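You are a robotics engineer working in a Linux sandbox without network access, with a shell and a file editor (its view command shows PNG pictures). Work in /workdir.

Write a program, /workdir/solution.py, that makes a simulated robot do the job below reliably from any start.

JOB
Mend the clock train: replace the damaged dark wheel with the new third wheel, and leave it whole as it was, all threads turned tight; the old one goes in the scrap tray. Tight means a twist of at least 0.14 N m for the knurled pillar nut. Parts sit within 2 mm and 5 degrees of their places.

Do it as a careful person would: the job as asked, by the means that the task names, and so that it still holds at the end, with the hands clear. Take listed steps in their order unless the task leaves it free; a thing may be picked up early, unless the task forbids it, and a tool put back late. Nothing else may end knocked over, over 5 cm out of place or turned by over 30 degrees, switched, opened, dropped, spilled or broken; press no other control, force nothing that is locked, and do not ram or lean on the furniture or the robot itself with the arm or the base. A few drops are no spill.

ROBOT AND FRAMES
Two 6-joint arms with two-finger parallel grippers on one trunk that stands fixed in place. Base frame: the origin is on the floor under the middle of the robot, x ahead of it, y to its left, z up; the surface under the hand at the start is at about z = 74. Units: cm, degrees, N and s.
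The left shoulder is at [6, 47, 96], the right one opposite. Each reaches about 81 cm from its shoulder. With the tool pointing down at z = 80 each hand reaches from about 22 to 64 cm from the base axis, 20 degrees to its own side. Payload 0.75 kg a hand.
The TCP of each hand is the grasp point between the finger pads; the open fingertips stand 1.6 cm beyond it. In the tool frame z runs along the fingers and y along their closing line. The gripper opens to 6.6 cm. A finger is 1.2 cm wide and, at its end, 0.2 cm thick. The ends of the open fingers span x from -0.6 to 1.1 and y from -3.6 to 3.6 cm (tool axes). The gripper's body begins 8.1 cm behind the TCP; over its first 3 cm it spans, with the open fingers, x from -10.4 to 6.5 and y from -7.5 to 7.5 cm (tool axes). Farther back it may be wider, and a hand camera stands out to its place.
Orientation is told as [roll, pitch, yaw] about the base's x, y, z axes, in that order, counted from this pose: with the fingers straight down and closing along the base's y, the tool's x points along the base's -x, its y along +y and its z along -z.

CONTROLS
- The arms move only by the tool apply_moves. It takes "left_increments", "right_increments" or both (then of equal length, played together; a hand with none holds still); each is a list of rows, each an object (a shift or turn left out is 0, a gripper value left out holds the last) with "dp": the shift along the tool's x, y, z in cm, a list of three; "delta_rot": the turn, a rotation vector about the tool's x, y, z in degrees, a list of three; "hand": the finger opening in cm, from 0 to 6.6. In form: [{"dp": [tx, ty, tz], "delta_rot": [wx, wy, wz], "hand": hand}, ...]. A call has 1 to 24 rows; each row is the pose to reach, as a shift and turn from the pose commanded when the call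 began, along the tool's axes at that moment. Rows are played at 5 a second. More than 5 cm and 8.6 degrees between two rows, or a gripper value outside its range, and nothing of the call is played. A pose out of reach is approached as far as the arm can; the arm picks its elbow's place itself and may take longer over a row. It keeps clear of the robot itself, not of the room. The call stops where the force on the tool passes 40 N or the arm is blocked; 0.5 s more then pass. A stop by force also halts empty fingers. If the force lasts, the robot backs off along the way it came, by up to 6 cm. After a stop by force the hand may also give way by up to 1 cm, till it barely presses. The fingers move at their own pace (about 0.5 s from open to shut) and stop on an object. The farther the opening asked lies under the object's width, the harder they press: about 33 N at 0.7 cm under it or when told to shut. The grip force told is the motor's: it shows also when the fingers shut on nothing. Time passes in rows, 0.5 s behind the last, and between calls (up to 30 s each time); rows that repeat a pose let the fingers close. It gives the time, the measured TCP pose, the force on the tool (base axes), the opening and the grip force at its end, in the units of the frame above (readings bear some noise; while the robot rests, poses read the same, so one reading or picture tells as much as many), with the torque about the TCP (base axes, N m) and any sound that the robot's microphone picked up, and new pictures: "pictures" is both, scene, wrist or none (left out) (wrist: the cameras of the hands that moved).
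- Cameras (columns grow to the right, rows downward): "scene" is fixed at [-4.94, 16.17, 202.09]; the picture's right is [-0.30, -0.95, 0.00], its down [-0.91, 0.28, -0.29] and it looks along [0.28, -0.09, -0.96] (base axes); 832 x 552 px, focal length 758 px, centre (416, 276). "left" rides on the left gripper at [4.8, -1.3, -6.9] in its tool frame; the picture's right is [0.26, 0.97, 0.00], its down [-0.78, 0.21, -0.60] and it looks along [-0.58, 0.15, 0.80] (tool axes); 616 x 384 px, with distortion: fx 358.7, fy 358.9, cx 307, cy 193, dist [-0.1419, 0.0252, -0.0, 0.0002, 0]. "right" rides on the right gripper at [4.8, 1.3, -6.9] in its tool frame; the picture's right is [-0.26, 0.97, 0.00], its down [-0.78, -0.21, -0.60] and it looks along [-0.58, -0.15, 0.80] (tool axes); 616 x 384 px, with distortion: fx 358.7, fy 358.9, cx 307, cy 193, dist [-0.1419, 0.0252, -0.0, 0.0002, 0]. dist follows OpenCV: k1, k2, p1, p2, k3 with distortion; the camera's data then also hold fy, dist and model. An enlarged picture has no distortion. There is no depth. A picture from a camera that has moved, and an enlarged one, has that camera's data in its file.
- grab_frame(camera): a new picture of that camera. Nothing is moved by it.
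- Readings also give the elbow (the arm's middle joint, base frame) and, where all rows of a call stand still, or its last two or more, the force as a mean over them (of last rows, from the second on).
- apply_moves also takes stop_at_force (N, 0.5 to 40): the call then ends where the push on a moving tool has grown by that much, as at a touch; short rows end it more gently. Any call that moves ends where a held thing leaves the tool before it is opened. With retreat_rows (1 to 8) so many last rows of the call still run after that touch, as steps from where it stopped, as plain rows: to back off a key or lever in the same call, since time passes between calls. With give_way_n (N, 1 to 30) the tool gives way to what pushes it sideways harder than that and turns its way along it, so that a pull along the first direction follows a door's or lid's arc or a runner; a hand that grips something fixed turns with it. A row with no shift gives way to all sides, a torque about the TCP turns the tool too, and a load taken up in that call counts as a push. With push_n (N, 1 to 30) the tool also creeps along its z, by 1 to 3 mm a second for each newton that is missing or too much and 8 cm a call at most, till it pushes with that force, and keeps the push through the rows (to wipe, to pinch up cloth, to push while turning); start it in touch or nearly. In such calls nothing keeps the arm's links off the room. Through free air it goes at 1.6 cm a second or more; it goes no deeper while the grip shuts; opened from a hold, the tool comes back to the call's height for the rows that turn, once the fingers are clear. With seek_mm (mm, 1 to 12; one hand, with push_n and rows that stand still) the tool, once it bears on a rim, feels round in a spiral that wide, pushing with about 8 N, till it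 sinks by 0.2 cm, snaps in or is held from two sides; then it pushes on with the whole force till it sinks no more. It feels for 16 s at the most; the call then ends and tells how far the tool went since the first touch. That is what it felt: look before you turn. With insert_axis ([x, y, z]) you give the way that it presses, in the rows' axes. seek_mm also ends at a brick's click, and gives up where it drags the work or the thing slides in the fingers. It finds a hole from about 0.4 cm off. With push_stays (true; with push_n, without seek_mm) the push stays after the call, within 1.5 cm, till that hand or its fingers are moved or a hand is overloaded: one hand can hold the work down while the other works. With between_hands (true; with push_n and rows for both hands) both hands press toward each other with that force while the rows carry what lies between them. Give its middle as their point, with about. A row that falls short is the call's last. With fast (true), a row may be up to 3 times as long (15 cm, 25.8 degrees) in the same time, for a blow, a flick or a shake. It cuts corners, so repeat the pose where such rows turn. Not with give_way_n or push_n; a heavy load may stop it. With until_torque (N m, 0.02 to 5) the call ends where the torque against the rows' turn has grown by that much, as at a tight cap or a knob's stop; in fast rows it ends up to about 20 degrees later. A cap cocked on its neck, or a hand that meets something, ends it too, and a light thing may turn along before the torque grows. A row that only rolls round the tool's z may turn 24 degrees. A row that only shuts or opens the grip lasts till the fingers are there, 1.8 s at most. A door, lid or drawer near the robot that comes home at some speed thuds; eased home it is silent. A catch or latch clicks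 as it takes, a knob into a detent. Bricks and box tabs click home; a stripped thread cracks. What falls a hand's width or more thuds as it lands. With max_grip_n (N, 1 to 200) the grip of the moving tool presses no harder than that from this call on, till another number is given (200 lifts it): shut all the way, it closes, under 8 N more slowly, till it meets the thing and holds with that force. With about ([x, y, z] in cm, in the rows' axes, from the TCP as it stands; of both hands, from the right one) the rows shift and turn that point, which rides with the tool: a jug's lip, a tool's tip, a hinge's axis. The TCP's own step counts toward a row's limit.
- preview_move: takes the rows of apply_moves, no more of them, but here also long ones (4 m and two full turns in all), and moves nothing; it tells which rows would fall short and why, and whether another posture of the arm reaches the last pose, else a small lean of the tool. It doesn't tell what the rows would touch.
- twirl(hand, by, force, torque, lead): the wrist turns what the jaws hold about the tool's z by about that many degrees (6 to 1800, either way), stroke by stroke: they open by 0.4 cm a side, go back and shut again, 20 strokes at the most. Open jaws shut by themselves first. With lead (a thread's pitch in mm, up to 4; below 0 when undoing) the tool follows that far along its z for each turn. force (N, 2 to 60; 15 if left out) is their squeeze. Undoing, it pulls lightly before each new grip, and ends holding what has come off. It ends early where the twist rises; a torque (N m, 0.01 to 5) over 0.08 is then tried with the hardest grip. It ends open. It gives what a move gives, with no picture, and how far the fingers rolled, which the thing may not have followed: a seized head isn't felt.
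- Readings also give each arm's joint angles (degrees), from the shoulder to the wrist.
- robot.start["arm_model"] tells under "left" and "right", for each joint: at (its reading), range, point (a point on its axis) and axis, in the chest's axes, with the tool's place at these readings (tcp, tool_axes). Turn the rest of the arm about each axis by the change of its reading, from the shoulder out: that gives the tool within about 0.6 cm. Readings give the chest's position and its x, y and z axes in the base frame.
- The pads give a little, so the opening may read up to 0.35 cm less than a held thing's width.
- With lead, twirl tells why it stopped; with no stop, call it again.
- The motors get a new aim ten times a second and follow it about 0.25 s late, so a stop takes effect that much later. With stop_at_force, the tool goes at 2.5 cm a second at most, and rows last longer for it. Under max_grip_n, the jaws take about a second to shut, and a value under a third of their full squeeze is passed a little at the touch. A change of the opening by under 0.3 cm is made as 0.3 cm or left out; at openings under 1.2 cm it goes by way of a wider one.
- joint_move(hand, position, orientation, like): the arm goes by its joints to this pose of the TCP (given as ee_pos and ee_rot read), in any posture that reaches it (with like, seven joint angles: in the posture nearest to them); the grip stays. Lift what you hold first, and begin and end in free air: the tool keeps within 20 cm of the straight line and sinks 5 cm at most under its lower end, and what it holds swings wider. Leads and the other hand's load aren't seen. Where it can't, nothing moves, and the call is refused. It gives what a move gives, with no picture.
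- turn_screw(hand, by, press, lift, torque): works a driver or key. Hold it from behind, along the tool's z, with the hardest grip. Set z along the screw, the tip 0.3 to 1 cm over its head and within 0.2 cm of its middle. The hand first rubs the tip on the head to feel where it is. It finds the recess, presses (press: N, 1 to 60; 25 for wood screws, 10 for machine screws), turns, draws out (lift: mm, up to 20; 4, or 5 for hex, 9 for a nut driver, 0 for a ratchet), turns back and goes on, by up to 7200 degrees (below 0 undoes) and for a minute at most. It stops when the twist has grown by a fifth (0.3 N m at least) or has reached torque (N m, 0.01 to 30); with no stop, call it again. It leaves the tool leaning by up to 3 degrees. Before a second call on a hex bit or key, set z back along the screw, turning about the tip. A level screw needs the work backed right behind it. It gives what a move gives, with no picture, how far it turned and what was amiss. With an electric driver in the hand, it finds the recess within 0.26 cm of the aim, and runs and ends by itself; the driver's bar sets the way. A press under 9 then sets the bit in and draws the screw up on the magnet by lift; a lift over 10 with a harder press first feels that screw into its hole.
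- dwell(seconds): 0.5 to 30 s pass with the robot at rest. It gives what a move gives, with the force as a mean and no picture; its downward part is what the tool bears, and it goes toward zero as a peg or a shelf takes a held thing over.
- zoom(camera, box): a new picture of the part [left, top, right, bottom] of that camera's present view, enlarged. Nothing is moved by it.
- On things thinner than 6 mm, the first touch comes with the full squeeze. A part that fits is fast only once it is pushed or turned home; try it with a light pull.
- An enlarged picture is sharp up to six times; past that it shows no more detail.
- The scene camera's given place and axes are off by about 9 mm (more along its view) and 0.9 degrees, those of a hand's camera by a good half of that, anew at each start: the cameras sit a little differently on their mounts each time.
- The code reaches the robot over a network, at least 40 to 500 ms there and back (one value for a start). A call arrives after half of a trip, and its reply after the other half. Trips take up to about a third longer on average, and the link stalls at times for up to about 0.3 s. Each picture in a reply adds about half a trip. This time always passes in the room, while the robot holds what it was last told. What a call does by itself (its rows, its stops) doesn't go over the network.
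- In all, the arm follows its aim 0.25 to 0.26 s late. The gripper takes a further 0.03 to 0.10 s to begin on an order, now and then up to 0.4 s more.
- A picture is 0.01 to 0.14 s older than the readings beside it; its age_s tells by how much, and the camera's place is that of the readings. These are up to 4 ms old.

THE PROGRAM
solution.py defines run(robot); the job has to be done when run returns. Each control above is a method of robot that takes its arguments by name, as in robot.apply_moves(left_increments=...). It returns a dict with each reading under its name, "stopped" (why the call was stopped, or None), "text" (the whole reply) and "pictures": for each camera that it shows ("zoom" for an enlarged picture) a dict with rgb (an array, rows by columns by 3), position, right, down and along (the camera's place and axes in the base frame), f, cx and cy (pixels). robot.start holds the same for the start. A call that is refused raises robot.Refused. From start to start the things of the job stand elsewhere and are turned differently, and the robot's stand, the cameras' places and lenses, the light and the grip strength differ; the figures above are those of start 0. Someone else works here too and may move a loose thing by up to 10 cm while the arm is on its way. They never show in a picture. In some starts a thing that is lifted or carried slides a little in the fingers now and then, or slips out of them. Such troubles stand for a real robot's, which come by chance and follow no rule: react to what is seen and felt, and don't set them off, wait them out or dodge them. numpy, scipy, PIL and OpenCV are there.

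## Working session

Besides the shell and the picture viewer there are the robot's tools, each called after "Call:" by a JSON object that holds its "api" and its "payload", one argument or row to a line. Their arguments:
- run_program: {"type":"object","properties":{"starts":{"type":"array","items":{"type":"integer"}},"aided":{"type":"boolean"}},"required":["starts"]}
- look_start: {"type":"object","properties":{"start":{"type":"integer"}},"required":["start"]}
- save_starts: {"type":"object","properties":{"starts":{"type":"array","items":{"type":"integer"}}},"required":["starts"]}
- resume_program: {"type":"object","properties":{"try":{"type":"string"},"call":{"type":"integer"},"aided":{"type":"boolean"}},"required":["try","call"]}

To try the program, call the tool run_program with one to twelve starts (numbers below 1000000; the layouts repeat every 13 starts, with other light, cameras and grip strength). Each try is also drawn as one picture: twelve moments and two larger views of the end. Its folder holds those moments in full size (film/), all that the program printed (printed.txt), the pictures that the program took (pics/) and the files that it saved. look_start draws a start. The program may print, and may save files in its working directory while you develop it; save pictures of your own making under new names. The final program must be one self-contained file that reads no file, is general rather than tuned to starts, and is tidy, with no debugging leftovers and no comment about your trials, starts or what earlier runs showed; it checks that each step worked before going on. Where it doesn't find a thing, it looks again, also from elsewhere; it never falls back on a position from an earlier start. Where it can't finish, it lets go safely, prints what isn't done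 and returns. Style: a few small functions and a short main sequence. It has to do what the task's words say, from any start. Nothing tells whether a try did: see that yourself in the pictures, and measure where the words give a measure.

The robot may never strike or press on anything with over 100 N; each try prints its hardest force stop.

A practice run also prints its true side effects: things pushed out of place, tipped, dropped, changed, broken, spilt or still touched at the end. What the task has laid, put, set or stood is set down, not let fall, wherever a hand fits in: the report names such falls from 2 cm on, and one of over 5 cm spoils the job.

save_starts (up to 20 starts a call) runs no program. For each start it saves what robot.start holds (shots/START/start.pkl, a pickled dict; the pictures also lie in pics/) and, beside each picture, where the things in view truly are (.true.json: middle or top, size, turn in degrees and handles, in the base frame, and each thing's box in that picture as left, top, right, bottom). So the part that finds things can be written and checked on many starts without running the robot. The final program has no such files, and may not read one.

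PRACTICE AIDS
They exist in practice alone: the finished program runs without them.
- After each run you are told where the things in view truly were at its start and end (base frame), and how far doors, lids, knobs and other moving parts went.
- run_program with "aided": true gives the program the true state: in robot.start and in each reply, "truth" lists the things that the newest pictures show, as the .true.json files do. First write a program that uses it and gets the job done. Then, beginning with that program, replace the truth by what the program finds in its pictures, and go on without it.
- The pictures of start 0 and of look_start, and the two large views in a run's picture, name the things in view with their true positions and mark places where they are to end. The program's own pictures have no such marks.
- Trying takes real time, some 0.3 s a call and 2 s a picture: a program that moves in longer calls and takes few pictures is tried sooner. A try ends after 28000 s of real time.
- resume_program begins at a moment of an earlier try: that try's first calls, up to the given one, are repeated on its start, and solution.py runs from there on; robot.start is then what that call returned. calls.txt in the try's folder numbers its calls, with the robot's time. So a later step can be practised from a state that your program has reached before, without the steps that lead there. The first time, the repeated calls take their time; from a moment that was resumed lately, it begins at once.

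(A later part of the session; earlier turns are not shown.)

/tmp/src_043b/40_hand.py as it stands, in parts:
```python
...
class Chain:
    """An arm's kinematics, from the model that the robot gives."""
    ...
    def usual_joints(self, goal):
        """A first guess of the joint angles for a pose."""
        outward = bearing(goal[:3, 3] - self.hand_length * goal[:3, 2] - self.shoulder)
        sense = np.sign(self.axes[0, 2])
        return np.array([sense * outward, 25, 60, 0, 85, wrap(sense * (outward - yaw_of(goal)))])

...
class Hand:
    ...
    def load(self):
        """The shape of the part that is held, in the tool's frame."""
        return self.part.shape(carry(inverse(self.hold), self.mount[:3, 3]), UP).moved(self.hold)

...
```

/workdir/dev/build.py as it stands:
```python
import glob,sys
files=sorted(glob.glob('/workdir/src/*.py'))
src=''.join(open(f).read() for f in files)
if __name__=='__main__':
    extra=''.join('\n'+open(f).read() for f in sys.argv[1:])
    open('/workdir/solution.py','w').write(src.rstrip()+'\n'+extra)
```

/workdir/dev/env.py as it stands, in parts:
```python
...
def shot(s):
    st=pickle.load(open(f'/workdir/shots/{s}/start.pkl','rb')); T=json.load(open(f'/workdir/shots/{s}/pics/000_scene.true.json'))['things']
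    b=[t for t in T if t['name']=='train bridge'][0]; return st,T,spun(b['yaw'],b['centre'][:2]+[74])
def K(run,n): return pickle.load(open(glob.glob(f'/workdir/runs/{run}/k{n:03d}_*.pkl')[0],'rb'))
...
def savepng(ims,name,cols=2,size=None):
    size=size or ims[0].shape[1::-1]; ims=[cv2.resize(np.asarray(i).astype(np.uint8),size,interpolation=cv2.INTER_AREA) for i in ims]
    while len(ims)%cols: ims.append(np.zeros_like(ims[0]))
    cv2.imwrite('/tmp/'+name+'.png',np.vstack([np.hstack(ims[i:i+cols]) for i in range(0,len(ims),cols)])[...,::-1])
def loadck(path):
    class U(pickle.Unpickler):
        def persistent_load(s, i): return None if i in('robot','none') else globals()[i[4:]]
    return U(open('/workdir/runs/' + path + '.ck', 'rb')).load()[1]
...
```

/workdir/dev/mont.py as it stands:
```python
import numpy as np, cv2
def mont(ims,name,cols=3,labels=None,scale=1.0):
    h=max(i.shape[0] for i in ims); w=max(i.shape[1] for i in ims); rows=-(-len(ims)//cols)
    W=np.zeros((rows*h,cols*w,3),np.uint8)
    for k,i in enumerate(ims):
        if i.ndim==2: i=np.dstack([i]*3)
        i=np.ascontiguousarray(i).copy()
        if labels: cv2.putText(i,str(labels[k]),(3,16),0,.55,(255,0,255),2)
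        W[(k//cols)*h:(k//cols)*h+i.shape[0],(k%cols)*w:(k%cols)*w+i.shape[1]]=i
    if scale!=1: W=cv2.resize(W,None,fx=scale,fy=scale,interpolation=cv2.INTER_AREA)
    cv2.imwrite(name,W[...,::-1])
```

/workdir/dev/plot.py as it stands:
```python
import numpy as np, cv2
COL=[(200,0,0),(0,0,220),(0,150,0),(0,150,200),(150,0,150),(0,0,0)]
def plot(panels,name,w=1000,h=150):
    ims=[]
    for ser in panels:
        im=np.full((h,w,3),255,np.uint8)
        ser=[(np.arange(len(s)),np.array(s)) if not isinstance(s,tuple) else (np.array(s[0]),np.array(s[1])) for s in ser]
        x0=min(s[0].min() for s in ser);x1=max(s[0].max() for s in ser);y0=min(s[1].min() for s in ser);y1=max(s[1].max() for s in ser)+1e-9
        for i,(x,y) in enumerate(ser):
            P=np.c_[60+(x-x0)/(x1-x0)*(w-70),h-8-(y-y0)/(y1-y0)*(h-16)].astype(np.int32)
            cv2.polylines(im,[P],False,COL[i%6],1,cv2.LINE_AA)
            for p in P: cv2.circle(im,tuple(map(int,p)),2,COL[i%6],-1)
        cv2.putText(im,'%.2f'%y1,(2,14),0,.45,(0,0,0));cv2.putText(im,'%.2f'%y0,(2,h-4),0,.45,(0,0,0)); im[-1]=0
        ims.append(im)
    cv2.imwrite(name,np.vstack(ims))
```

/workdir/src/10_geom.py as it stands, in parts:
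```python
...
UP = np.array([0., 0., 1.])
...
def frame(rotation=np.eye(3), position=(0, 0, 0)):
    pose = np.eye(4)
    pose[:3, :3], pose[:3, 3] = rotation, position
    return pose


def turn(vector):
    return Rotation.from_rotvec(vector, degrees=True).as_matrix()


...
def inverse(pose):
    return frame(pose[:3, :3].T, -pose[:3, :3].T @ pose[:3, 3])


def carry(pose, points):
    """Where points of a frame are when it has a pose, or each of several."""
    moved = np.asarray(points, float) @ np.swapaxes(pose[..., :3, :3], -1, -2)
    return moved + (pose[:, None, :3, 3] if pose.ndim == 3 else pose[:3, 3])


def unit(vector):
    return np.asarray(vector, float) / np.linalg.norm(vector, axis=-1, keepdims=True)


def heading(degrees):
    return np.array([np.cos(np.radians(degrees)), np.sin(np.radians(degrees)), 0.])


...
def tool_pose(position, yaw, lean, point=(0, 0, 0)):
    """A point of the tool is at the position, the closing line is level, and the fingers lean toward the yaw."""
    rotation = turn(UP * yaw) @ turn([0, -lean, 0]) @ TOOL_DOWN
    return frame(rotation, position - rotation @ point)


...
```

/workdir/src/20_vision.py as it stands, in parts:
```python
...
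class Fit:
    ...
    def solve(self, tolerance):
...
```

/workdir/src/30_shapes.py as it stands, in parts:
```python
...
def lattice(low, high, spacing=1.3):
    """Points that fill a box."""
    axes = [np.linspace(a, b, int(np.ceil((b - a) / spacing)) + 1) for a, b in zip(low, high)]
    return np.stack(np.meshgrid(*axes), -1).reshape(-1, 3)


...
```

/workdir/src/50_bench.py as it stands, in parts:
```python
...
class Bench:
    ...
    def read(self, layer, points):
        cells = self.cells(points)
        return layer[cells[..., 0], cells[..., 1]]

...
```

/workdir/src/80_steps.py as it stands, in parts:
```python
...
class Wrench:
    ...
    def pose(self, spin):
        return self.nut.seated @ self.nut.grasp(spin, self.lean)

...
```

```bash
cd /workdir && cat dev/wset.py; ls runs/046_start141/pics | head -60 | tr '\n' ' '; grep -h "spot.*new wheel" runs/0{24,28,30,31,39,41,43,46}_start*/log.txt | grep "tilt [23][0-9] " | head -40
```

```text
"""Test set of recorded wheel sightings with truth (exec after env)."""
def wheel_cases(runs=('024',)):
    out=[]
    for d in sorted(sum([glob.glob(f'/workdir/runs/{r}_start*') for r in runs],[])):
        cks=sorted(glob.glob(d+'/*.ck'))
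        if not cks: continue
        w=loadck(cks[0][14:-3]); s=int(d.split('start')[1])
        st,T,M=shot(s if s<26 else s%13); W=w.movement.pose@inverse(M)
        for f in sorted(glob.glob(d+'/k*_spot.pkl')):
            k=pickle.load(open(f,'rb'))
            if 'wheel' not in k['name']: continue
            nm={'new':'third','damaged':'damaged','escape':'escape'}[k['name'].split()[0]]
            t=[t for t in k['truth'] if nm in t['name'] and 'centre' in t and (nm!='third' or 'damaged' not in t['name'])]
            k.update(file=f[14:],W=W,t=t[0] if t else None,w=w,hand=k['vpose'][2,3]<150)
            out.append(k)
    return out
GAINS={}
def gains_of(k):
    d='/workdir/runs/'+k['file'].split('/')[0]
    if d not in GAINS:
        st,_,_=shot(13); p=dict(st['pictures']['scene']); p['rgb']=cv2.imread(sorted(glob.glob(d+'/pics/*scene.png'))[1])[...,::-1]; g={'S':View(p).balance()}
        for f in sorted(glob.glob(d+'/k00*_look.pkl'))[:2]:
            q=pickle.load(open(f,'rb')); g[q['side']]=kv(q).balance()
        GAINS[d]=g
    if not k['hand']: return GAINS[d]['S']
    n=int(k['file'].split('/k')[1][:3]); side=None
    for f in sorted(glob.glob(d+'/k*_look.pkl')):
        if int(f.split('/k')[-1][:3])<n: last=f
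    return GAINS[d][pickle.load(open(last,'rb'))['side']]
def respot(k,reach=None):
    w=k['w']; part=[p for p in w.parts if p.name==k['name']][0]; fresh=Wheel(part.name,part.key,w.movement,part.material)
    v=kv(k); v.rgb*=gains_of(k); w.others=lambda t=None:[Shape(s) for s in k['others']]
    FITS=[]; 
    return fresh,v,w.spot(v,fresh,k['place'],reach or (4 if k['hand'] else 3))
000_left.json 000_left.png 000_right.json 000_right.png 000_scene.json 000_scene.png 003_scene.json 003_scene.png 004_scene.json 004_scene.png 005_zoom.json 005_zoom.png 006_zoom.json 006_zoom.png 007_zoom.json 007_zoom.png 008_zoom.json 008_zoom.png 010_zoom.json 010_zoom.png 011_zoom.json 011_zoom.png 012_zoom.json 012_zoom.png 015_right.json 015_right.png 017_right.json 017_right.png 020_scene.json 020_scene.png 021_zoom.json 021_zoom.png 022_zoom.json 022_zoom.png 023_zoom.json 023_zoom.png 024_zoom.json 024_zoom.png 025_zoom.json 025_zoom.png 026_zoom.json 026_zoom.png 027_zoom.json 027_zoom.png 030_right.json 030_right.png 032_scene.json 032_scene.png 034_left.json 034_left.png 038_right.json 038_right.png 041_scene.json 041_scene.png 042_zoom.json 042_zoom.png 043_zoom.json 043_zoom.png 044_zoom.json 044_zoom.png   spot k5 new wheel True [43.04  6.19 76.84] az -144 tilt 27 sup 0.74 n 87 cpu 0.4
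  spot k5 new wheel True [43.11  6.18 76.78] az -148 tilt 27 sup 0.69 n 81 cpu 0.4
  spot k24 new wheel True [43.09  6.22 77.18] az -143 tilt 28 sup 0.83 n 95 cpu 0.5
  spot k9 new wheel True [44.39  9.48 77.02] az -148 tilt 31 sup 0.88 n 105 cpu 0.6
  spot k38 new wheel True [44.51  9.53 77.38] az -145 tilt 30 sup 0.80 n 93 cpu 0.6
  spot k59 new wheel False [43.46 -6.54 76.99] az 157 tilt 37 sup 0.09 n 16 cpu 0.6
  spot k44 new wheel False [30.97 -8.64 76.78] az 75 tilt 29 sup 0.12 n 15 cpu 0.7
  spot k5 new wheel True [46.5   7.96 75.49] az -145 tilt 31 sup 0.77 n 88 cpu 0.8
  spot k9 new wheel False [46.05  7.76 77.13] az -144 tilt 29 sup 0.75 n 52 cpu 0.7
  spot k12 new wheel True [46.46  7.94 75.6 ] az -145 tilt 31 sup 0.73 n 84 cpu 0.9
  spot k16 new wheel False [46.06  7.78 77.22] az -143 tilt 28 sup 0.80 n 54 cpu 0.5
  spot k18 new wheel False [46.54  7.7  77.36] az 66 tilt 24 sup 0.44 n 35 cpu 0.5
  spot k19 new wheel True [46.51  7.97 75.54] az -144 tilt 34 sup 0.76 n 87 cpu 0.6
  spot k21 new wheel True [45.95  7.74 77.18] az -146 tilt 29 sup 0.80 n 130 cpu 1.0
  spot k34 new wheel True [43.1   9.36 77.26] az 26 tilt 33 sup 0.52 n 67 cpu 0.8
  spot k36 new wheel True [43.25  9.48 77.1 ] az -145 tilt 28 sup 0.83 n 128 cpu 0.9
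  spot k38 new wheel True [43.34  9.53 77.27] az -141 tilt 28 sup 0.76 n 89 cpu 0.8
  spot k36 new wheel False [43.27  7.32 77.11] az -141 tilt 28 sup 0.57 n 43 cpu 0.7
```

```bash
cd /workdir && cat > /tmp/a.py <<'E'
exec(open('/workdir/dev/env.py').read())
d='046_start141'
ims=[cv2.imread('/workdir/runs/%s/pics/000_scene.png'%d)[...,::-1], K(d,10)['rgb'],K(d,20)['rgb'],K(d,36)['rgb']]
savepng(ims,'a',2,(832,552))
for n in (10,20,36): print(K(d,n)['rgb'].shape, K(d,n)['rgb'].mean((0,1)))
E
python3 /tmp/a.py
```

```text
(432, 696, 3) [75.91 65.47 51.76]
(432, 696, 3) [88.97 85.7  70.73]
(432, 696, 3) [92.55 87.94 73.85]
```

View /tmp/a.png

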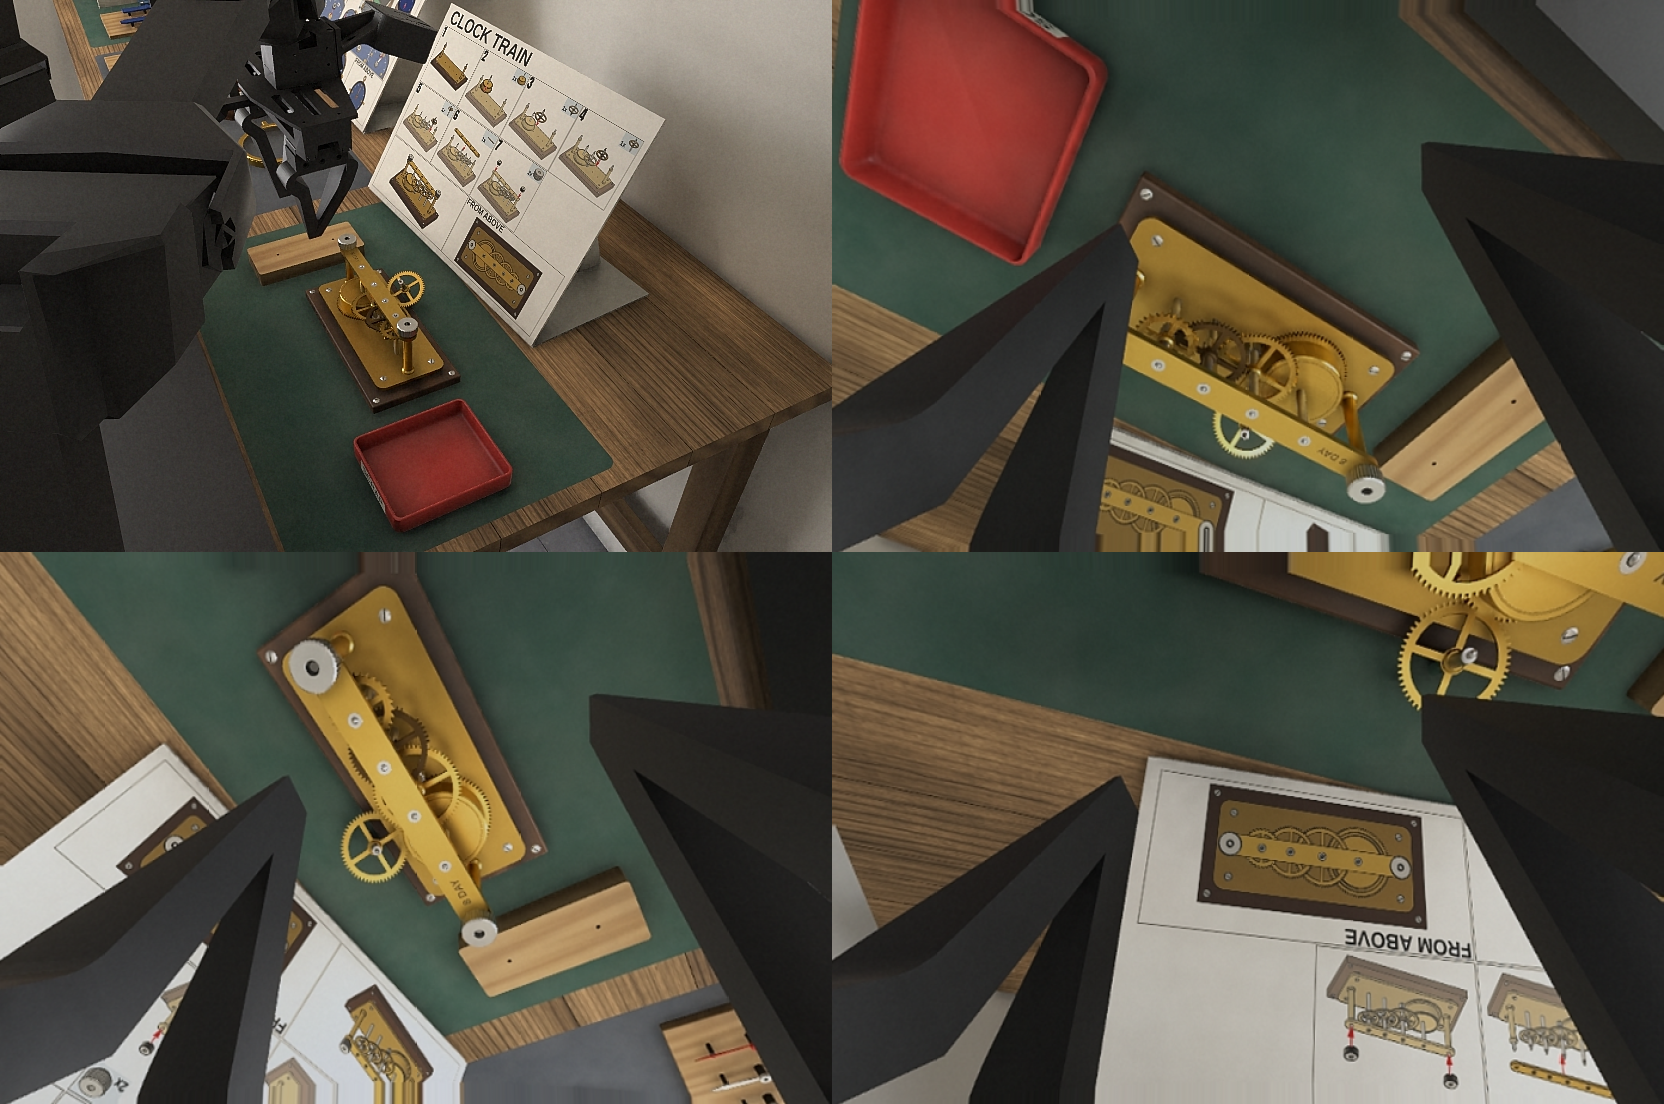

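```bash
cd /workdir && cat > /tmp/a.py <<'E'
exec(open('/workdir/dev/env.py').read())
d='046_start141'
R=lambda n:cv2.imread('/workdir/runs/%s/pics/%s.png'%(d,n))[...,::-1]
savepng([R('003_scene'),R('020_scene')],'a',2,(832,552))
for r in sorted(glob.glob('/workdir/runs/04[36]_start*')):
    j=json.load(open(r+'/pics/000_scene.json')); print(r[-8:],np.array(j['position']),j['f'],end=' | ')
E
python3 /tmp/a.py; cat src/40_hand.py
```

```text
_start60 [-16.46 -41.55 135.16] 696.0 | _start61 [ 39.31  13.55 175.92] 758.3 | _start62 [-13.63 -42.39 132.71] 691.8 | _start63 [ -6.01  27.86 199.05] 758.3 | _start64 [  8.88  -3.   169.  ] 671.0 | _start65 [ -4.37  17.84 202.03] 758.3 | _start66 [ 21.13 -11.6  170.65] 567.4 | _start67 [ 60.67  26.21 173.42] 630.6 | _start68 [ 16.57 -12.41 168.86] 652.6 | _start69 [  9.97  -7.22 173.54] 733.3 | _start70 [ 13.41 -10.89 173.6 ] 642.1 | _start71 [ -3.81   1.51 200.89] 758.3 | start136 [ -0.96   1.83 201.86] 758.3 | start137 [ 30.04   2.42 175.2 ] 636.1 | start138 [ 30.01   6.02 166.85] 758.3 | start139 [ 52.99  22.52 172.38] 758.3 | start140 [ 15.31 -16.2  164.7 ] 630.2 | start141 [ 12.81 -58.65 138.79] 758.3 | start142 [ 10.74 -18.53 166.9 ] 652.8 | start143 [  4.75  -3.57 169.42] 680.6 | start144 [ 12.64  -0.22 169.54] 730.0 | start145 [ 26.57  12.1  177.91] 658.3 | start146 [ 32.56   7.7  170.46] 550.6 | start147 [  5.     6.78 172.79] 645.7 | 
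# ---------------------------------------------------------------- the arms

MOVING_JOINTS = [0, 1, 3, 4, 5, 6]
TRUNK_FRONT, TRUNK_TOP = 18.8, 86.


class Chain:
    """An arm's kinematics, from the model that the robot gives."""

    def __init__(self, start, side):
        model = start['arm_model'][side]
        chest = frame(np.array(start['chest axes']).T, start['chest position'])
        self.at, self.limits = (np.array(model[key], float)[MOVING_JOINTS] for key in ('at', 'range'))
        self.points = carry(chest, model['point'])[MOVING_JOINTS]
        self.axes = np.array([unit(chest[:3, :3] @ model['axis'][j]) for j in MOVING_JOINTS])
        self.tool = chest @ frame(Rotation.from_matrix(np.array(model['tool_axes']).T).as_matrix(), model['tcp'])
        self.shoulder = self.points[1]
        self.arm_length = sum(np.linalg.norm(self.points[b] - self.points[a]) for a, b in ((1, 2), (2, 4)))
        self.hand_length = np.linalg.norm(self.tool[:3, 3] - self.points[4])

    def forward(self, joints):
        """The tool's pose, and its change (as nudged takes it) for a degree of each joint."""
        pose, points, axes = np.eye(4), [], []
        for point, axis, rotation in zip(self.points, self.axes, turn(self.axes * (joints - self.at)[:, None])):
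            points.append(carry(pose, point))
            axes.append(pose[:3, :3] @ axis)
            pose = pose @ frame(rotation, point - rotation @ point)
        pose = pose @ self.tool
        return pose, np.c_[np.radians(np.cross(axes, pose[:3, 3] - points)), axes].T

    def slack(self, pose):
        """How much farther the arm could stretch toward the wrist's place."""
        wrist = pose[..., :3, 3] - self.hand_length * pose[..., :3, 2]
        return self.arm_length - np.linalg.norm(wrist - self.shoulder, axis=-1)

    def usual_joints(self, goal):
        """A first guess of the joint angles for a pose."""
        outward = bearing(goal[:3, 3] - self.hand_length * goal[:3, 2] - self.shoulder)
        sense = np.sign(self.axes[0, 2])
        return np.array([sense * outward, 25, 60, 0, 85, wrap(sense * (outward - yaw_of(goal)))])

    def solve(self, goal, joints):
        """Joint angles near the given ones that reach the goal, or None."""
        if self.slack(goal) < .02:
            return None
        joints = np.array(joints, float)
        for _ in range(25):
            pose, slopes = self.forward(joints)
            miss = difference(goal, pose)
            if np.abs(miss).max() < 1e-3:
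                joints[5] = wrap(joints[5])
                inside = np.all((joints > self.limits[:, 0] + 3) & (joints < self.limits[:, 1] - 3))
                return joints if inside else None
            step = np.linalg.solve(slopes.T @ slopes + 1e-7 * np.eye(6), slopes.T @ miss)
            joints += step * min(1, 25 / np.abs(step).max())
            joints[2] = max(joints[2], 3)
        return None


class Hand:
    """One arm with its gripper and camera.

    The readings are off, so their error is learnt from pictures of the movement: joint offsets, a shift
    of the base, and a rest that holds only near the last picture. The joints stick, so each is aimed beyond
    its goal by the lag that it has shown in that direction.
    """
    ERROR_SPREAD = np.r_[1.5, 1.5, 1.5, 3, 3, 3, 1.8, 1.8, .5, .07, .07, .07, .25, .25, .25]

    def __init__(self, robot, side):
        self.robot, self.side = robot, side
        self.chain = Chain(robot.start, side)
        self.error, self.error_doubt = np.zeros(15), np.diag(self.ERROR_SPREAD ** 2)
        self.lag = np.array([[-.29, -1.9, -1.05, -.1, -.08, -.25], [.29, -.45, -.12, .1, .08, .25]])
        self.take(robot.start)
        self.aim = None
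        self.last_sight = self.reading
        self.mount = inverse(self.reading) @ View(robot.start['pictures'][side]).pose
        self.gains = np.ones(3)
        self.home = tool_pose(self.chain.shoulder + (38, 0, 13), 0, 0)
        self.part, self.hold = None, None

    def take(self, reply):
        value = {key[len(self.side) + 1:]: item for key, item in reply.items() if key.startswith(self.side + '_')}
        self.reply = reply
        self.reading = frame(Rotation.from_euler('xyz', value['ee_rot'], degrees=True).as_matrix() @ TOOL_DOWN,
                             value['ee_pos'])
        self.gap, self.squeeze = value['finger_gap'], value['grasp_force']
        self.force, self.torque = np.array(value['wrist_force']), np.array(value['ft_torque'])
        joints = np.array(value['joint angles'])[MOVING_JOINTS]
        finer = self.chain.solve(self.reading, joints)
        self.joints = joints if finer is None or np.abs(finer - joints).max() > 1 else finer

    def error_map(self, joints):
        return np.c_[self.chain.forward(joints)[1], np.eye(6)[:, :3], np.eye(6)]

    @property
    def pose(self):
        """Where the tool truly is."""
        return nudged(self.reading, self.error_map(self.joints) @ self.error)

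    def pose_at(self, joints):
        return nudged(self.chain.forward(joints)[0], self.error_map(joints) @ self.error)

    def clear_of_trunk(self, joints, gap):
        points = carry(self.chain.forward(joints)[0], np.vstack([finger_points(round(gap, 1)), GRIPPER_BODY]))
        return not np.any((points[:, 0] < TRUNK_FRONT) & (points[:, 2] < TRUNK_TOP))

    def lowest_points(self):
        """Points on the fingers and their load, in the tool's frame."""
        return np.vstack([finger_points(round(self.gap, 1))] + ([self.load.points] if self.part else []))

    @property
    def load(self):
        """The shape of the part that is held, in the tool's frame."""
        return self.part.shape(carry(inverse(self.hold), self.mount[:3, 3]), UP).moved(self.hold)

    def joints_for(self, goal, near=None):
        """The joint readings at which the tool is truly at the goal, or None."""
        joints = self.chain.usual_joints(goal) if near is None else near
        for _ in range(3 if near is None else 2):
            if joints is not None:
                joints = self.chain.solve(nudged(goal, -self.error_map(joints) @ self.error), joints)
        return joints

    def doubt_here(self):
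        """Lets the local part of the error fade with the way gone since the last picture."""
        gone = difference(self.reading, self.last_sight)
        keep = np.r_[np.ones(9), np.full(6, .9 * np.exp(-np.linalg.norm(gone / [8, 8, 8, 30, 30, 30])))]
        self.error = self.error * keep
        self.error_doubt = self.error_doubt * np.outer(keep, keep) + np.diag((1 - keep ** 2) * self.ERROR_SPREAD ** 2)
        self.last_sight = self.reading
        slopes = self.error_map(self.joints)
        return slopes @ self.error_doubt @ slopes.T

    def learn(self, change, doubt):
        """Takes in that the tool was seen at nudged(self.pose, change)."""
        slopes = self.error_map(self.joints)
        gain = self.error_doubt @ slopes.T @ np.linalg.inv(slopes @ self.error_doubt @ slopes.T + doubt)
        self.error = self.error + gain @ change
        self.error_doubt = self.error_doubt - gain @ slopes @ self.error_doubt

    def jump(self, pose):
        """Goes to a pose as read, which makes the commanded pose known."""
        angles = Rotation.from_matrix(pose[:3, :3] @ TOOL_DOWN).as_euler('xyz', degrees=True)
        like = np.insert(self.joints, 2, 0).tolist()
        self.take(self.robot.joint_move(hand=self.side, position=pose[:3, 3].tolist(), orientation=angles.tolist(),
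                                        like=like))
        self.aim = self.chain.solve(pose, self.joints)

    def stay(self):
        """Makes the commanded pose known again, as one that leaves the joints where they are."""
        self.jump(self.chain.forward(self.joints + self.lag.mean(0))[0])

    def play(self, aims, gap=None, fast=False, **options):
        """Commands a row for each set of joint angles, more where the step is long; tells whether all were played."""
        rows, start = [], self.aim
        for aim in aims:
            count = self.rows_between(start, aim, *((13, 25.4) if fast else (4.6, 8.2)))
            rows += list(np.linspace(start, aim, count + 1)[1:])
            start = aim
        for first in range(0, len(rows), 24):
            back = inverse(self.chain.forward(self.aim)[0])
            steps = [back @ self.chain.forward(row)[0] for row in rows[first:first + 24]]
            increments = [{'dp': step[:3, 3].tolist(), 'delta_rot': turn_of(step[:3, :3]).tolist(),
                           **({} if gap is None else {'hand': float(gap)})} for step in steps]
            self.take(self.robot.apply_moves(**{self.side + '_increments': increments}, fast=fast, **options))
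            self.aim, stopped = rows[first:first + 24][-1], self.reply['stopped']
            if stopped or 'push_n' in options:
                self.stay()
            if self.part and gap is None and self.gap < self.part.width - .4:
                part, self.part = self.part, None
                raise Lost(f'the {part.name} slipped out of the fingers')
            if stopped:
                return False
        return True

    def rows_between(self, start, end, shift, swing):
        """How many rows it takes from one set of joint angles to another, by at most so much a row."""
        poses = [self.chain.forward(q)[0] for q in np.linspace(start, end, int(np.abs(end - start).max() / 30) + 2)]
        steps = np.array([difference(b, a) for a, b in zip(poses, poses[1:])])
        size = max(np.linalg.norm(steps[:, :3], axis=1).max() / shift, np.linalg.norm(steps[:, 3:], axis=1).max() / swing)
        return max(1, int(np.ceil(size * len(steps) * (1 if len(steps) == 1 and size <= 1 else 1.06))))

    def aim_at(self, joints, before):
        """What to command to get from one set of joint angles to another."""
        return joints + self.lag.mean(0) + np.clip((joints - before) / .03, -1, 1) * (self.lag[1] - self.lag[0]) / 2

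    def note_lag(self, before, ways):
        """Learns from the joints that were to move in free air, each up (1) or down (-1)."""
        for j in np.flatnonzero(ways):
            edge = int(ways[j] > 0)
            change = self.aim[j] - self.joints[j] - self.lag[edge, j]
            if (self.joints[j] - before[j]) * ways[j] > .1 or change * ways[j] > 0 or j > 2:
                self.lag[edge, j] += .25 * np.clip(change, -.6, .6)
                self.lag[1 - edge, j] += (.25 if j > 2 else .1) * np.clip(change, -.6, .6)

    def aims_along(self, path, least=0.):
        """What to command for a path of joint angles; a joint that moves by less than least in all is left slack."""
        return [self.aim_at(b, np.where(np.ptp(path, axis=0) > least, a, b)) for a, b in zip(path, path[1:])]

    def follow(self, path, speed=4., free=True, **options):
        """Goes through a list of joint angles, by speed cm a row."""
        rows = [self.joints]
        for joints in path:
            count = self.rows_between(rows[-1], joints, speed, min(7.5, 4 * speed))
            rows += list(np.linspace(rows[-1], joints, count + 1)[1:])
        aims = self.aims_along(rows)
        done = self.play(aims + aims[-1:], **options)
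        if free and done and np.abs(self.joints - path[-1]).max() > 3.5:
            self.stay()
            done = self.play([self.aim_at(path[-1], self.joints)] * 2)
        if free and (not done or np.abs(self.joints - path[-1]).max() > 5):
            self.stay()
            raise Failed(f'the {self.side} arm was held up on its way')
        if free:
            last_leg = path[-1] - ([rows[0]] + list(path))[-2]
            self.note_lag(rows[0], np.sign(last_leg) * (np.abs(last_leg) > .3))
        return done

    def straight(self, start, goal, joints):
        """The joint angles along the straight way between two true poses, or None."""
        way, path = difference(goal, start), [joints]
        count = int(max(np.linalg.norm(way[:3]) / 3, np.linalg.norm(way[3:]) / 8)) + 1
        for share in np.arange(1, count + 1) / count:
            path.append(self.joints_for(nudged(start, way * share), path[-1]))
            if path[-1] is None:
                return None
        return path[1:]

    def line(self, goal, **options):
        """Goes straight to a true pose."""
        path = self.straight(self.pose, goal, self.joints)
        if path is None:
            raise Failed(f'a place is out of the {self.side} arm\'s reach')
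        return self.follow(path, **options)

    def slopes_at(self, point):
        """How a point of the tool shifts, and how the tool turns, for a degree of each joint."""
        pose, slopes = self.chain.forward(self.joints)
        slopes[:3] += np.radians(np.cross(slopes[3:].T, pose[:3, :3] @ point)).T
        return slopes

    def settle(self, goal, point=FINGERTIP, across=.07, height=.12, twist=1.5, tries=5):
        """Brings a point of the tool to its place in the goal pose; the wrist takes up what the arm cannot."""
        target = carry(goal, point)
        for _ in range(tries):
            pose = self.pose
            miss = np.r_[target - carry(pose, point), difference(goal, pose)[3:]]
            if np.linalg.norm(miss[:2]) < across and abs(miss[2]) < height and np.linalg.norm(miss[3:]) < twist:
                return True
            step = self.best_step(self.slopes_at(point), miss, np.r_[across / 3, across / 3, height, [twist / 2] * 3])
            before = self.joints
            if not self.play([self.aim_at(before + step, before)]):
                return False
            self.note_lag(before, np.sign(step))
        return False

    @staticmethod
    def best_step(slopes, miss, tolerance):
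        """The joint step that best cancels a miss, leaving out the joints that would have too little to do."""
        least, used = np.array([.15, .15, .25, 0, 0, .3]), np.ones(6, bool)
        while True:
            step = np.zeros(6)
            step[used] = np.linalg.lstsq(slopes[:, used] / tolerance[:, None], miss / tolerance, rcond=None)[0]
            idle = used & (np.abs(step) < least)
            if not idle.any():
                return step
            used[np.argmax(np.where(idle, 1 - np.abs(step) / (least + 1e-9), -1))] = False

    def relax(self):
        """Stops pressing on what the tool touches."""
        self.play([self.joints + self.lag.mean(0)])

    def grip(self, gap):
        self.play([self.aim] * 2, gap)

    def seize(self, part, grasp):
        """Notes that the fingers have shut on a part, which they were to take with a grasp."""
        slide = difference(inverse(self.pose) @ part.pose, inverse(grasp)) * [1, 0, 1, 0, 1, 0]
        self.part, self.hold = part, nudged(inverse(grasp), slide)

    def picture(self):
        view = View(self.robot.grab_frame(camera=self.side)['pictures'][self.side], self.gains)
        view.pose = self.pose @ self.mount
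        return view

    def unhidden(self, view):
        """A picture of this hand less what the fingers and their load hide."""
        shape = fingers_shape(self.gap) + self.load if self.part else fingers_shape(self.gap)
        return view.without(shape.moved(self.pose))

    def find_mount(self, latest):
        """Finds how the camera sits, from the open fingers in its first and its latest picture."""
        views = [View(self.robot.start['pictures'][self.side], self.gains), latest]
        shape, given = fingers_shape(self.gap), self.mount
        trials = []
        for depth in np.arange(-1.5, 1.6, .3):
            points = carry(inverse(shifted(given, given[:3, 2] * depth)), shape.points)
            for view in views:
                slide, score = best_slide(view, shape, view.pixels(points), 64, 3)
                trials.append((score, given[:3, 2] * depth - given[:3, :2] @ slide / view.f * points[0, 2]))
        terms = [(view, shape, lambda x: carry(inverse(nudged(given, x)), shape.points)) for view in views]
        fits = [Fit(terms, [.6] * 3 + [.35] * 3, np.r_[shift, 0, 0, 0], (16, 10, 5, 3, 3))
                for _, shift in sorted(trials, key=lambda trial: -trial[0])[:4]]
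        best = max(fits, key=lambda fit: fit.support)
        if best.support > .6:
            self.mount = nudged(given, best.x)
        return best.support > .6

    def sight(self, view, shape):
        """Corrects the tool's place, and the view's, from a picture of a shape that stands in the room."""
        spread = np.sqrt(np.diag(self.doubt_here())) + [.08, .08, .08, .3, .3, .3]
        pose, seen = self.pose, self.unhidden(view)
        terms = [(seen, shape, lambda x: carry(inverse(nudged(pose, x) @ self.mount), shape.points))]
        fits = [Fit(terms, spread, reaches=(8, 5, 3, 3))]
        lost = spread[3:].max() > 1.5
        if lost or fits[0].support < .5:
            for yaw in (-7, -3.5, 0, 3.5, 7) if lost else (0,):
                turned = swung(pose, shape.points.mean(0), UP * yaw)
                pixels = seen.pixels(terms[0][2](difference(turned, pose)))
                slide, _ = best_slide(seen, shape, pixels, 130 if lost else 40, 4)
                camera = turned @ self.mount
                swing = camera[:3, :2] @ np.degrees([slide[1], -slide[0]]) / view.f
                start = difference(swung(turned, camera[:3, 3], swing), pose)
                fits.append(Fit(terms, spread + [.2, .2, .2, .7, .7, .7], start, (20, 12, 8, 5, 3, 3)))
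        fit = max(fits, key=lambda each: each.merit)
        if fit.support < (.55 if lost else .4) or fit.count < (120 if lost else 20):
            return False
        self.learn(fit.x, fit.doubt + np.diag([.01, .01, .01, .03, .03, .03]) ** 2)
        view.pose = self.pose @ self.mount
        return True

    def gauge(self, view):
        """Measures how the held part sits between the pads; tells whether it was seen well enough."""
        seen = self.part.seen_in(self, view, self.pose @ self.hold)
        if seen is not None:
            self.hold = inverse(self.pose) @ seen
        return seen is not None

    def feel(self, point, place):
        """Corrects the tool's place from the fingers having shut on something fixed, midway between them."""
        self.doubt_here()
        across = np.r_[self.pose[:3, 1], 0, 0, 0]
        miss = (place - carry(self.pose, point)) @ across[:3]
        self.learn(miss * across, 1e3 * (np.eye(6) - np.outer(across, across)) + .06 ** 2 * np.eye(6))
```

View /tmp/a.png

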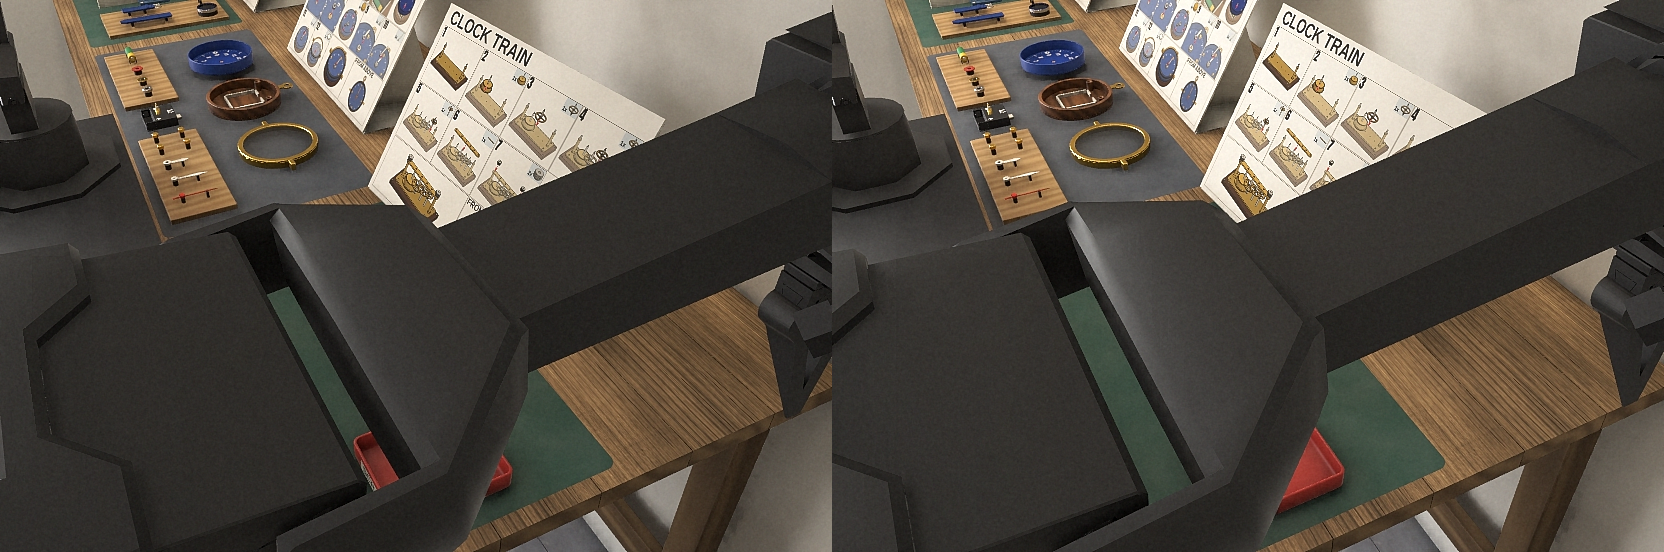

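Call:
{"api": "save_starts", "payload": {
  "starts": [500,501,502,503,504,505,506,507,508,509,510,511,512,513,514,515,516,517,518,519]
}}

```text
shots/500: start.pkl, pics/000_scene.true.json, pics/000_right.true.json, pics/000_left.true.json
shots/501: start.pkl, pics/000_scene.true.json, pics/000_right.true.json, pics/000_left.true.json
shots/502: start.pkl, pics/000_scene.true.json, pics/000_right.true.json, pics/000_left.true.json
shots/503: start.pkl, pics/000_scene.true.json, pics/000_right.true.json, pics/000_left.true.json
shots/504: start.pkl, pics/000_scene.true.json, pics/000_right.true.json, pics/000_left.true.json
shots/505: start.pkl, pics/000_scene.true.json, pics/000_right.true.json, pics/000_left.true.json
shots/506: start.pkl, pics/000_scene.true.json, pics/000_right.true.json, pics/000_left.true.json
shots/507: start.pkl, pics/000_scene.true.json, pics/000_right.true.json, pics/000_left.true.json
shots/508: start.pkl, pics/000_scene.true.json, pics/000_right.true.json, pics/000_left.true.json
shots/509: start.pkl, pics/000_scene.true.json, pics/000_right.true.json, pics/000_left.true.json
shots/510: start.pkl, pics/000_scene.true.json, pics/000_right.true.json, pics/000_left.true.json
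shots/511: start.pkl, pics/000_scene.true.json, pics/000_right.true.json, pics/000_left.true.json
shots/512: start.pkl, pics/000_scene.true.json, pics/000_right.true.json, pics/000_left.true.json
shots/513: start.pkl, pics/000_scene.true.json, pics/000_right.true.json, pics/000_left.true.json
shots/514: start.pkl, pics/000_scene.true.json, pics/000_right.true.json, pics/000_left.true.json
shots/515: start.pkl, pics/000_scene.true.json, pics/000_right.true.json, pics/000_left.true.json
shots/516: start.pkl, pics/000_scene.true.json, pics/000_right.true.json, pics/000_left.true.json
shots/517: start.pkl, pics/000_scene.true.json, pics/000_right.true.json, pics/000_left.true.json
shots/518: start.pkl, pics/000_scene.true.json, pics/000_right.true.json, pics/000_left.true.json
shots/519: start.pkl, pics/000_scene.true.json, pics/000_right.true.json, pics/000_left.true.json
```

```bash
cd /workdir && cat > /tmp/a.py <<'E'
exec(open('/workdir/dev/env.py').read())
C={}
for f in glob.glob('/workdir/shots/*/pics/000_scene.json')+glob.glob('/workdir/runs/*_start*/pics/000_scene.json'):
    s=f.split('/')[3]; s=int(s.split('start')[-1])
    if '/runs/' in f and s in C: continue
    j=json.load(open(f)); C[s]=j
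print(len(C))
for s,j in sorted(C.items(),key=lambda e:e[1]['position'][2]):
    p=np.array(j['position'])
    if p[2]<164 or abs(p[1])>25: print(s,s%13,p,int(j['f']))
E
python3 /tmp/a.py
```

```text
131
6 6 [ 24.57 -76.5  108.11] 720
518 11 [ 13.19 -63.27 131.7 ] 692
62 10 [-13.63 -42.39 132.71] 691
109 5 [-25.88 -44.81 132.99] 758
43 4 [ 26.09  76.04 134.69] 758
60 8 [-16.46 -41.55 135.16] 696
515 8 [-26.98 -25.46 136.97] 758
507 0 [-19.06 -43.5  138.32] 758
141 11 [ 12.81 -58.65 138.79] 758
54 2 [ 63.63  67.16 141.27] 693
8 8 [-16.64 -35.39 144.24] 758
112 8 [-14.44 -31.23 146.62] 758
501 7 [-14.94 -31.25 148.97] 758
36 10 [ -2.95 -35.55 149.07] 736
34 8 [ -8.8  -23.11 153.59] 758
104 0 [ -9.41 -29.72 156.08] 758
511 4 [ -8.76 -32.84 157.01] 758
134 4 [ -2.25 -32.91 160.62] 758
67 2 [ 60.67  26.21 173.42] 630
119 2 [ 51.83  26.05 175.12] 480
37 11 [ -1.62 -26.77 198.82] 758
63 11 [ -6.01  27.86 199.05] 758
130 0 [ -5.84  27.45 199.56] 758
106 2 [ 24.87  44.67 204.92] 758
25 12 [-26.41  75.25 213.97] 758
```

```bash
cd /workdir && cat > dev/wstat.py <<'E'
exec(open('/workdir/dev/env.py').read())
import re
rows=[]
for d in sorted(glob.glob('/workdir/runs/0[34]*_start*')):
    try: L=open(d+'/log.txt').read()
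    except: continue
    s=int(d.split('start')[1])
    cks=sorted(glob.glob(d+'/*.ck'))
    W=np.eye(4)
    if cks:
        try:
            w=loadck(cks[0][14:-3]); st,T,M=shot(s if s<26 or 100<=s<147 else s%13); W=w.movement.pose@inverse(M)
        except Exception as e: pass
    for m in re.finditer(r'spot k(\d+) (\w+) wheel (True|False) \[(.*?)\] az (\S+) tilt (\d+) sup (\S+) n (\d+)',L):
        n,name,ok,pos,az,tilt,sup,cnt=m.groups()
        if float(sup)<.5 or int(cnt)>75: continue
        try: k=K(d[14:],int(n))
        except: continue
        nm={'new':'third','damaged':'damaged','escape':'escape','centre':'centre'}[name]
        t=[t for t in k['truth'] if nm in t['name'] and 'centre' in t and (nm!='third' or 'damaged' not in t['name'])]
        p=np.array(pos.split(),float); e=np.linalg.norm((carry(W,t[0]['centre'])-p)[:2]) if t else 99
        rows.append((float(sup),int(cnt),e,d[14:],n,name,ok,int(tilt),t[0]['tilt'] if t else None))
good=[r for r in rows if r[2]<1.6]; bad=[r for r in rows if r[2]>=1.6]
print('good',len(good),'bad',len(bad))
print('good, rejected:'); print(*['%.2f/%d/%s'%(r[0],r[1],r[5][0]) for r in sorted(good) if r[6]=='False'])
print('bad:'); print(*['%.2f/%d/%s%s'%(r[0],r[1],r[5][0],'!' if r[6]=='True' else '') for r in sorted(bad)])
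E
python3 dev/wstat.py
```

```text
good 123 bad 92
good, rejected:
0.52/22/e 0.52/54/n 0.53/36/e 0.54/45/n 0.55/39/n 0.56/28/e 0.56/30/e 0.57/26/e 0.57/43/n 0.58/42/n 0.59/36/e 0.60/23/e 0.60/32/e 0.60/33/e 0.60/48/d 0.61/49/d 0.61/49/d 0.61/50/d 0.62/27/e 0.62/34/e 0.62/40/e 0.62/51/d 0.62/51/d 0.62/51/d 0.63/33/e 0.63/40/e 0.64/16/n 0.64/33/e 0.64/34/d 0.65/17/d 0.65/32/e 0.65/33/e 0.65/35/d 0.65/53/d 0.65/55/d 0.66/32/e 0.66/35/d 0.67/31/e 0.68/29/e 0.68/35/d 0.70/32/e 0.71/33/e 0.71/37/d 0.71/39/e 0.72/29/n 0.72/38/d 0.73/21/e 0.73/30/n 0.73/36/e 0.73/38/e 0.73/39/d 0.75/52/n 0.76/28/e 0.76/32/e 0.76/45/d 0.77/46/e 0.77/49/e 0.79/34/e 0.79/56/e 0.80/54/n 0.80/56/e 0.80/56/e 0.81/45/d 0.81/47/e 0.81/56/e 0.81/57/e 0.82/56/e 0.83/57/e 0.83/58/e 0.83/58/e 0.83/58/e 0.84/36/n 0.84/36/n 0.84/36/n 0.85/27/d 0.85/51/e 0.85/51/e 0.85/57/e 0.86/36/e 0.88/38/e 0.89/25/n 0.90/35/e 0.90/37/e 0.91/39/e 0.92/35/e 0.92/36/e 0.93/37/e 0.93/37/e 0.93/37/e 0.93/37/e 0.93/38/e 0.93/39/e 0.93/39/e 0.93/39/e 0.93/40/e 0.95/37/e 0.95/37/e
bad:
0.50/14/n 0.50/20/e 0.50/22/e 0.50/30/d 0.50/34/d 0.50/34/e 0.50/43/d 0.50/43/d 0.50/45/e 0.51/23/e 0.51/24/e 0.51/28/e 0.51/29/e 0.51/43/e 0.52/15/e 0.52/23/e 0.52/24/e 0.52/31/e 0.52/37/e 0.52/45/d 0.52/45/d 0.52/45/e 0.52/45/e 0.52/46/e 0.52/48/e 0.53/28/e 0.53/43/e 0.53/45/d 0.53/45/e 0.53/49/d 0.54/28/n 0.54/54/d 0.55/12/e 0.55/18/e 0.55/29/d 0.55/50/d 0.55/68/e! 0.56/27/e 0.56/28/d 0.57/16/e 0.57/36/e 0.58/51/d 0.60/22/e 0.60/25/e 0.60/28/e 0.61/12/e 0.61/17/e 0.61/17/e 0.61/28/e 0.61/29/e 0.62/27/e 0.63/27/e 0.64/14/e 0.64/16/e 0.64/25/e 0.65/16/e 0.65/16/e 0.65/28/e 0.65/30/e 0.66/31/e 0.67/16/e 0.67/26/e 0.67/35/e 0.67/72/e! 0.70/11/e 0.70/62/d 0.71/17/e 0.71/60/d 0.71/60/d 0.71/63/d! 0.72/36/e 0.73/61/d! 0.77/35/e 0.79/34/e 0.79/34/e 0.79/34/e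 0.79/65/e! 0.80/35/e 0.80/36/e 0.82/28/d 0.82/36/e 0.84/37/e 0.84/37/e 0.84/38/e 0.85/37/e 0.89/16/e 0.90/16/e 0.90/18/d 0.93/27/d 0.94/59/d! 0.97/57/d! 0.97/59/d!
```

```bash
cd /workdir && cat > /tmp/a.py <<'E'
exec(open('/workdir/dev/env.py').read())
C={}
for f in glob.glob('/workdir/shots/*/pics/000_scene.json')+glob.glob('/workdir/runs/*_start*/pics/000_scene.json'):
    s=f.split('/')[3]; s=int(s.split('start')[-1])
    if '/runs/' in f and s in C: continue
    C[s]=np.array(json.load(open(f))['position'])
pickle.dump(C,open('/tmp/cams.pkl','wb'))
st=shot(0)[0]
def skeleton(ch,joints):
    pose, points = np.eye(4), []
    for point, rotation in zip(ch.points, turn(ch.axes * (joints - ch.at)[:, None])):
        points.append(carry(pose, point)); pose = pose @ frame(rotation, point - rotation @ point)
    return np.array(points+[(pose@ch.tool)[:3,3]])
def blocked(ch,pose,eye,R=8):
    q=ch.solve(pose,ch.usual_joints(pose))
    if q is None: return 9
    S=skeleton(ch,q); P=np.vstack([np.linspace(a,b,8) for a,b in zip(S[1:],S[2:])])
    rays=unit(lattice((24,-30,74),(62,30,74),3)-eye)
    along=np.maximum((P-eye)@rays.T,0); d2=np.sum((P-eye)**2,1)[:,None]-along**2
    return np.mean(d2.min(0)<R*R)
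for side,sg in (('right',-1),('left',1)):
    ch=Chain(st,side); p=tool_pose(ch.shoulder+(38,0,13),0,0); print(skeleton(ch,ch.solve(p,ch.usual_joints(p))).round(0).tolist())
    for s,eye in sorted(C.items()):
        b=blocked(ch,p,eye)
        if b>.03:
            print(side,s,eye.round(0),'%.2f'%b,'|',*['%d/%d:%.2f'%(a,r,blocked(ch,tool_pose(ch.shoulder+r*heading(sg*a)+UP*13,sg*a,0),eye)) for r in (38,26) for a in (-20,0,25,50,75)])
E
python3 /tmp/a.py
```

```text
[[6.0, -47.0, 91.0], [6.0, -47.0, 96.0], [14.0, -47.0, 125.0], [34.0, -47.0, 128.0], [44.0, -47.0, 129.0], [44.0, -47.0, 118.0], [44.0, -47.0, 109.0]]
right 141 [ 13. -59. 139.] 1.00 | -20/38:0.88 0/38:1.00 25/38:1.00 50/38:0.68 75/38:0.04 -20/26:0.95 0/26:1.00 25/26:1.00 50/26:1.00 75/26:0.13
right 518 [ 13. -63. 132.] 0.72 | -20/38:0.47 0/38:0.72 25/38:1.00 50/38:1.00 75/38:1.00 -20/26:0.62 0/26:0.75 25/26:1.00 50/26:1.00 75/26:1.00
[[6.0, 47.0, 91.0], [6.0, 47.0, 96.0], [14.0, 47.0, 125.0], [34.0, 47.0, 128.0], [44.0, 47.0, 129.0], [44.0, 47.0, 118.0], [44.0, 47.0, 109.0]]
left 25 [-26.  75. 214.] 0.22 | -20/38:0.34 0/38:0.22 25/38:0.09 50/38:0.02 75/38:0.00 -20/26:0.36 0/26:0.24 25/26:0.16 50/26:0.12 75/26:0.12
left 43 [ 26.  76. 135.] 0.28 | -20/38:0.27 0/38:0.28 25/38:0.85 50/38:1.00 75/38:0.00 -20/26:0.53 0/26:0.88 25/26:1.00 50/26:0.99 75/26:0.00
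left 54 [ 64.  67. 141.] 0.17 | -20/38:0.18 0/38:0.17 25/38:0.00 50/38:0.00 75/38:0.00 -20/26:0.00 0/26:0.00 25/26:0.00 50/26:0.00 75/26:0.00
```

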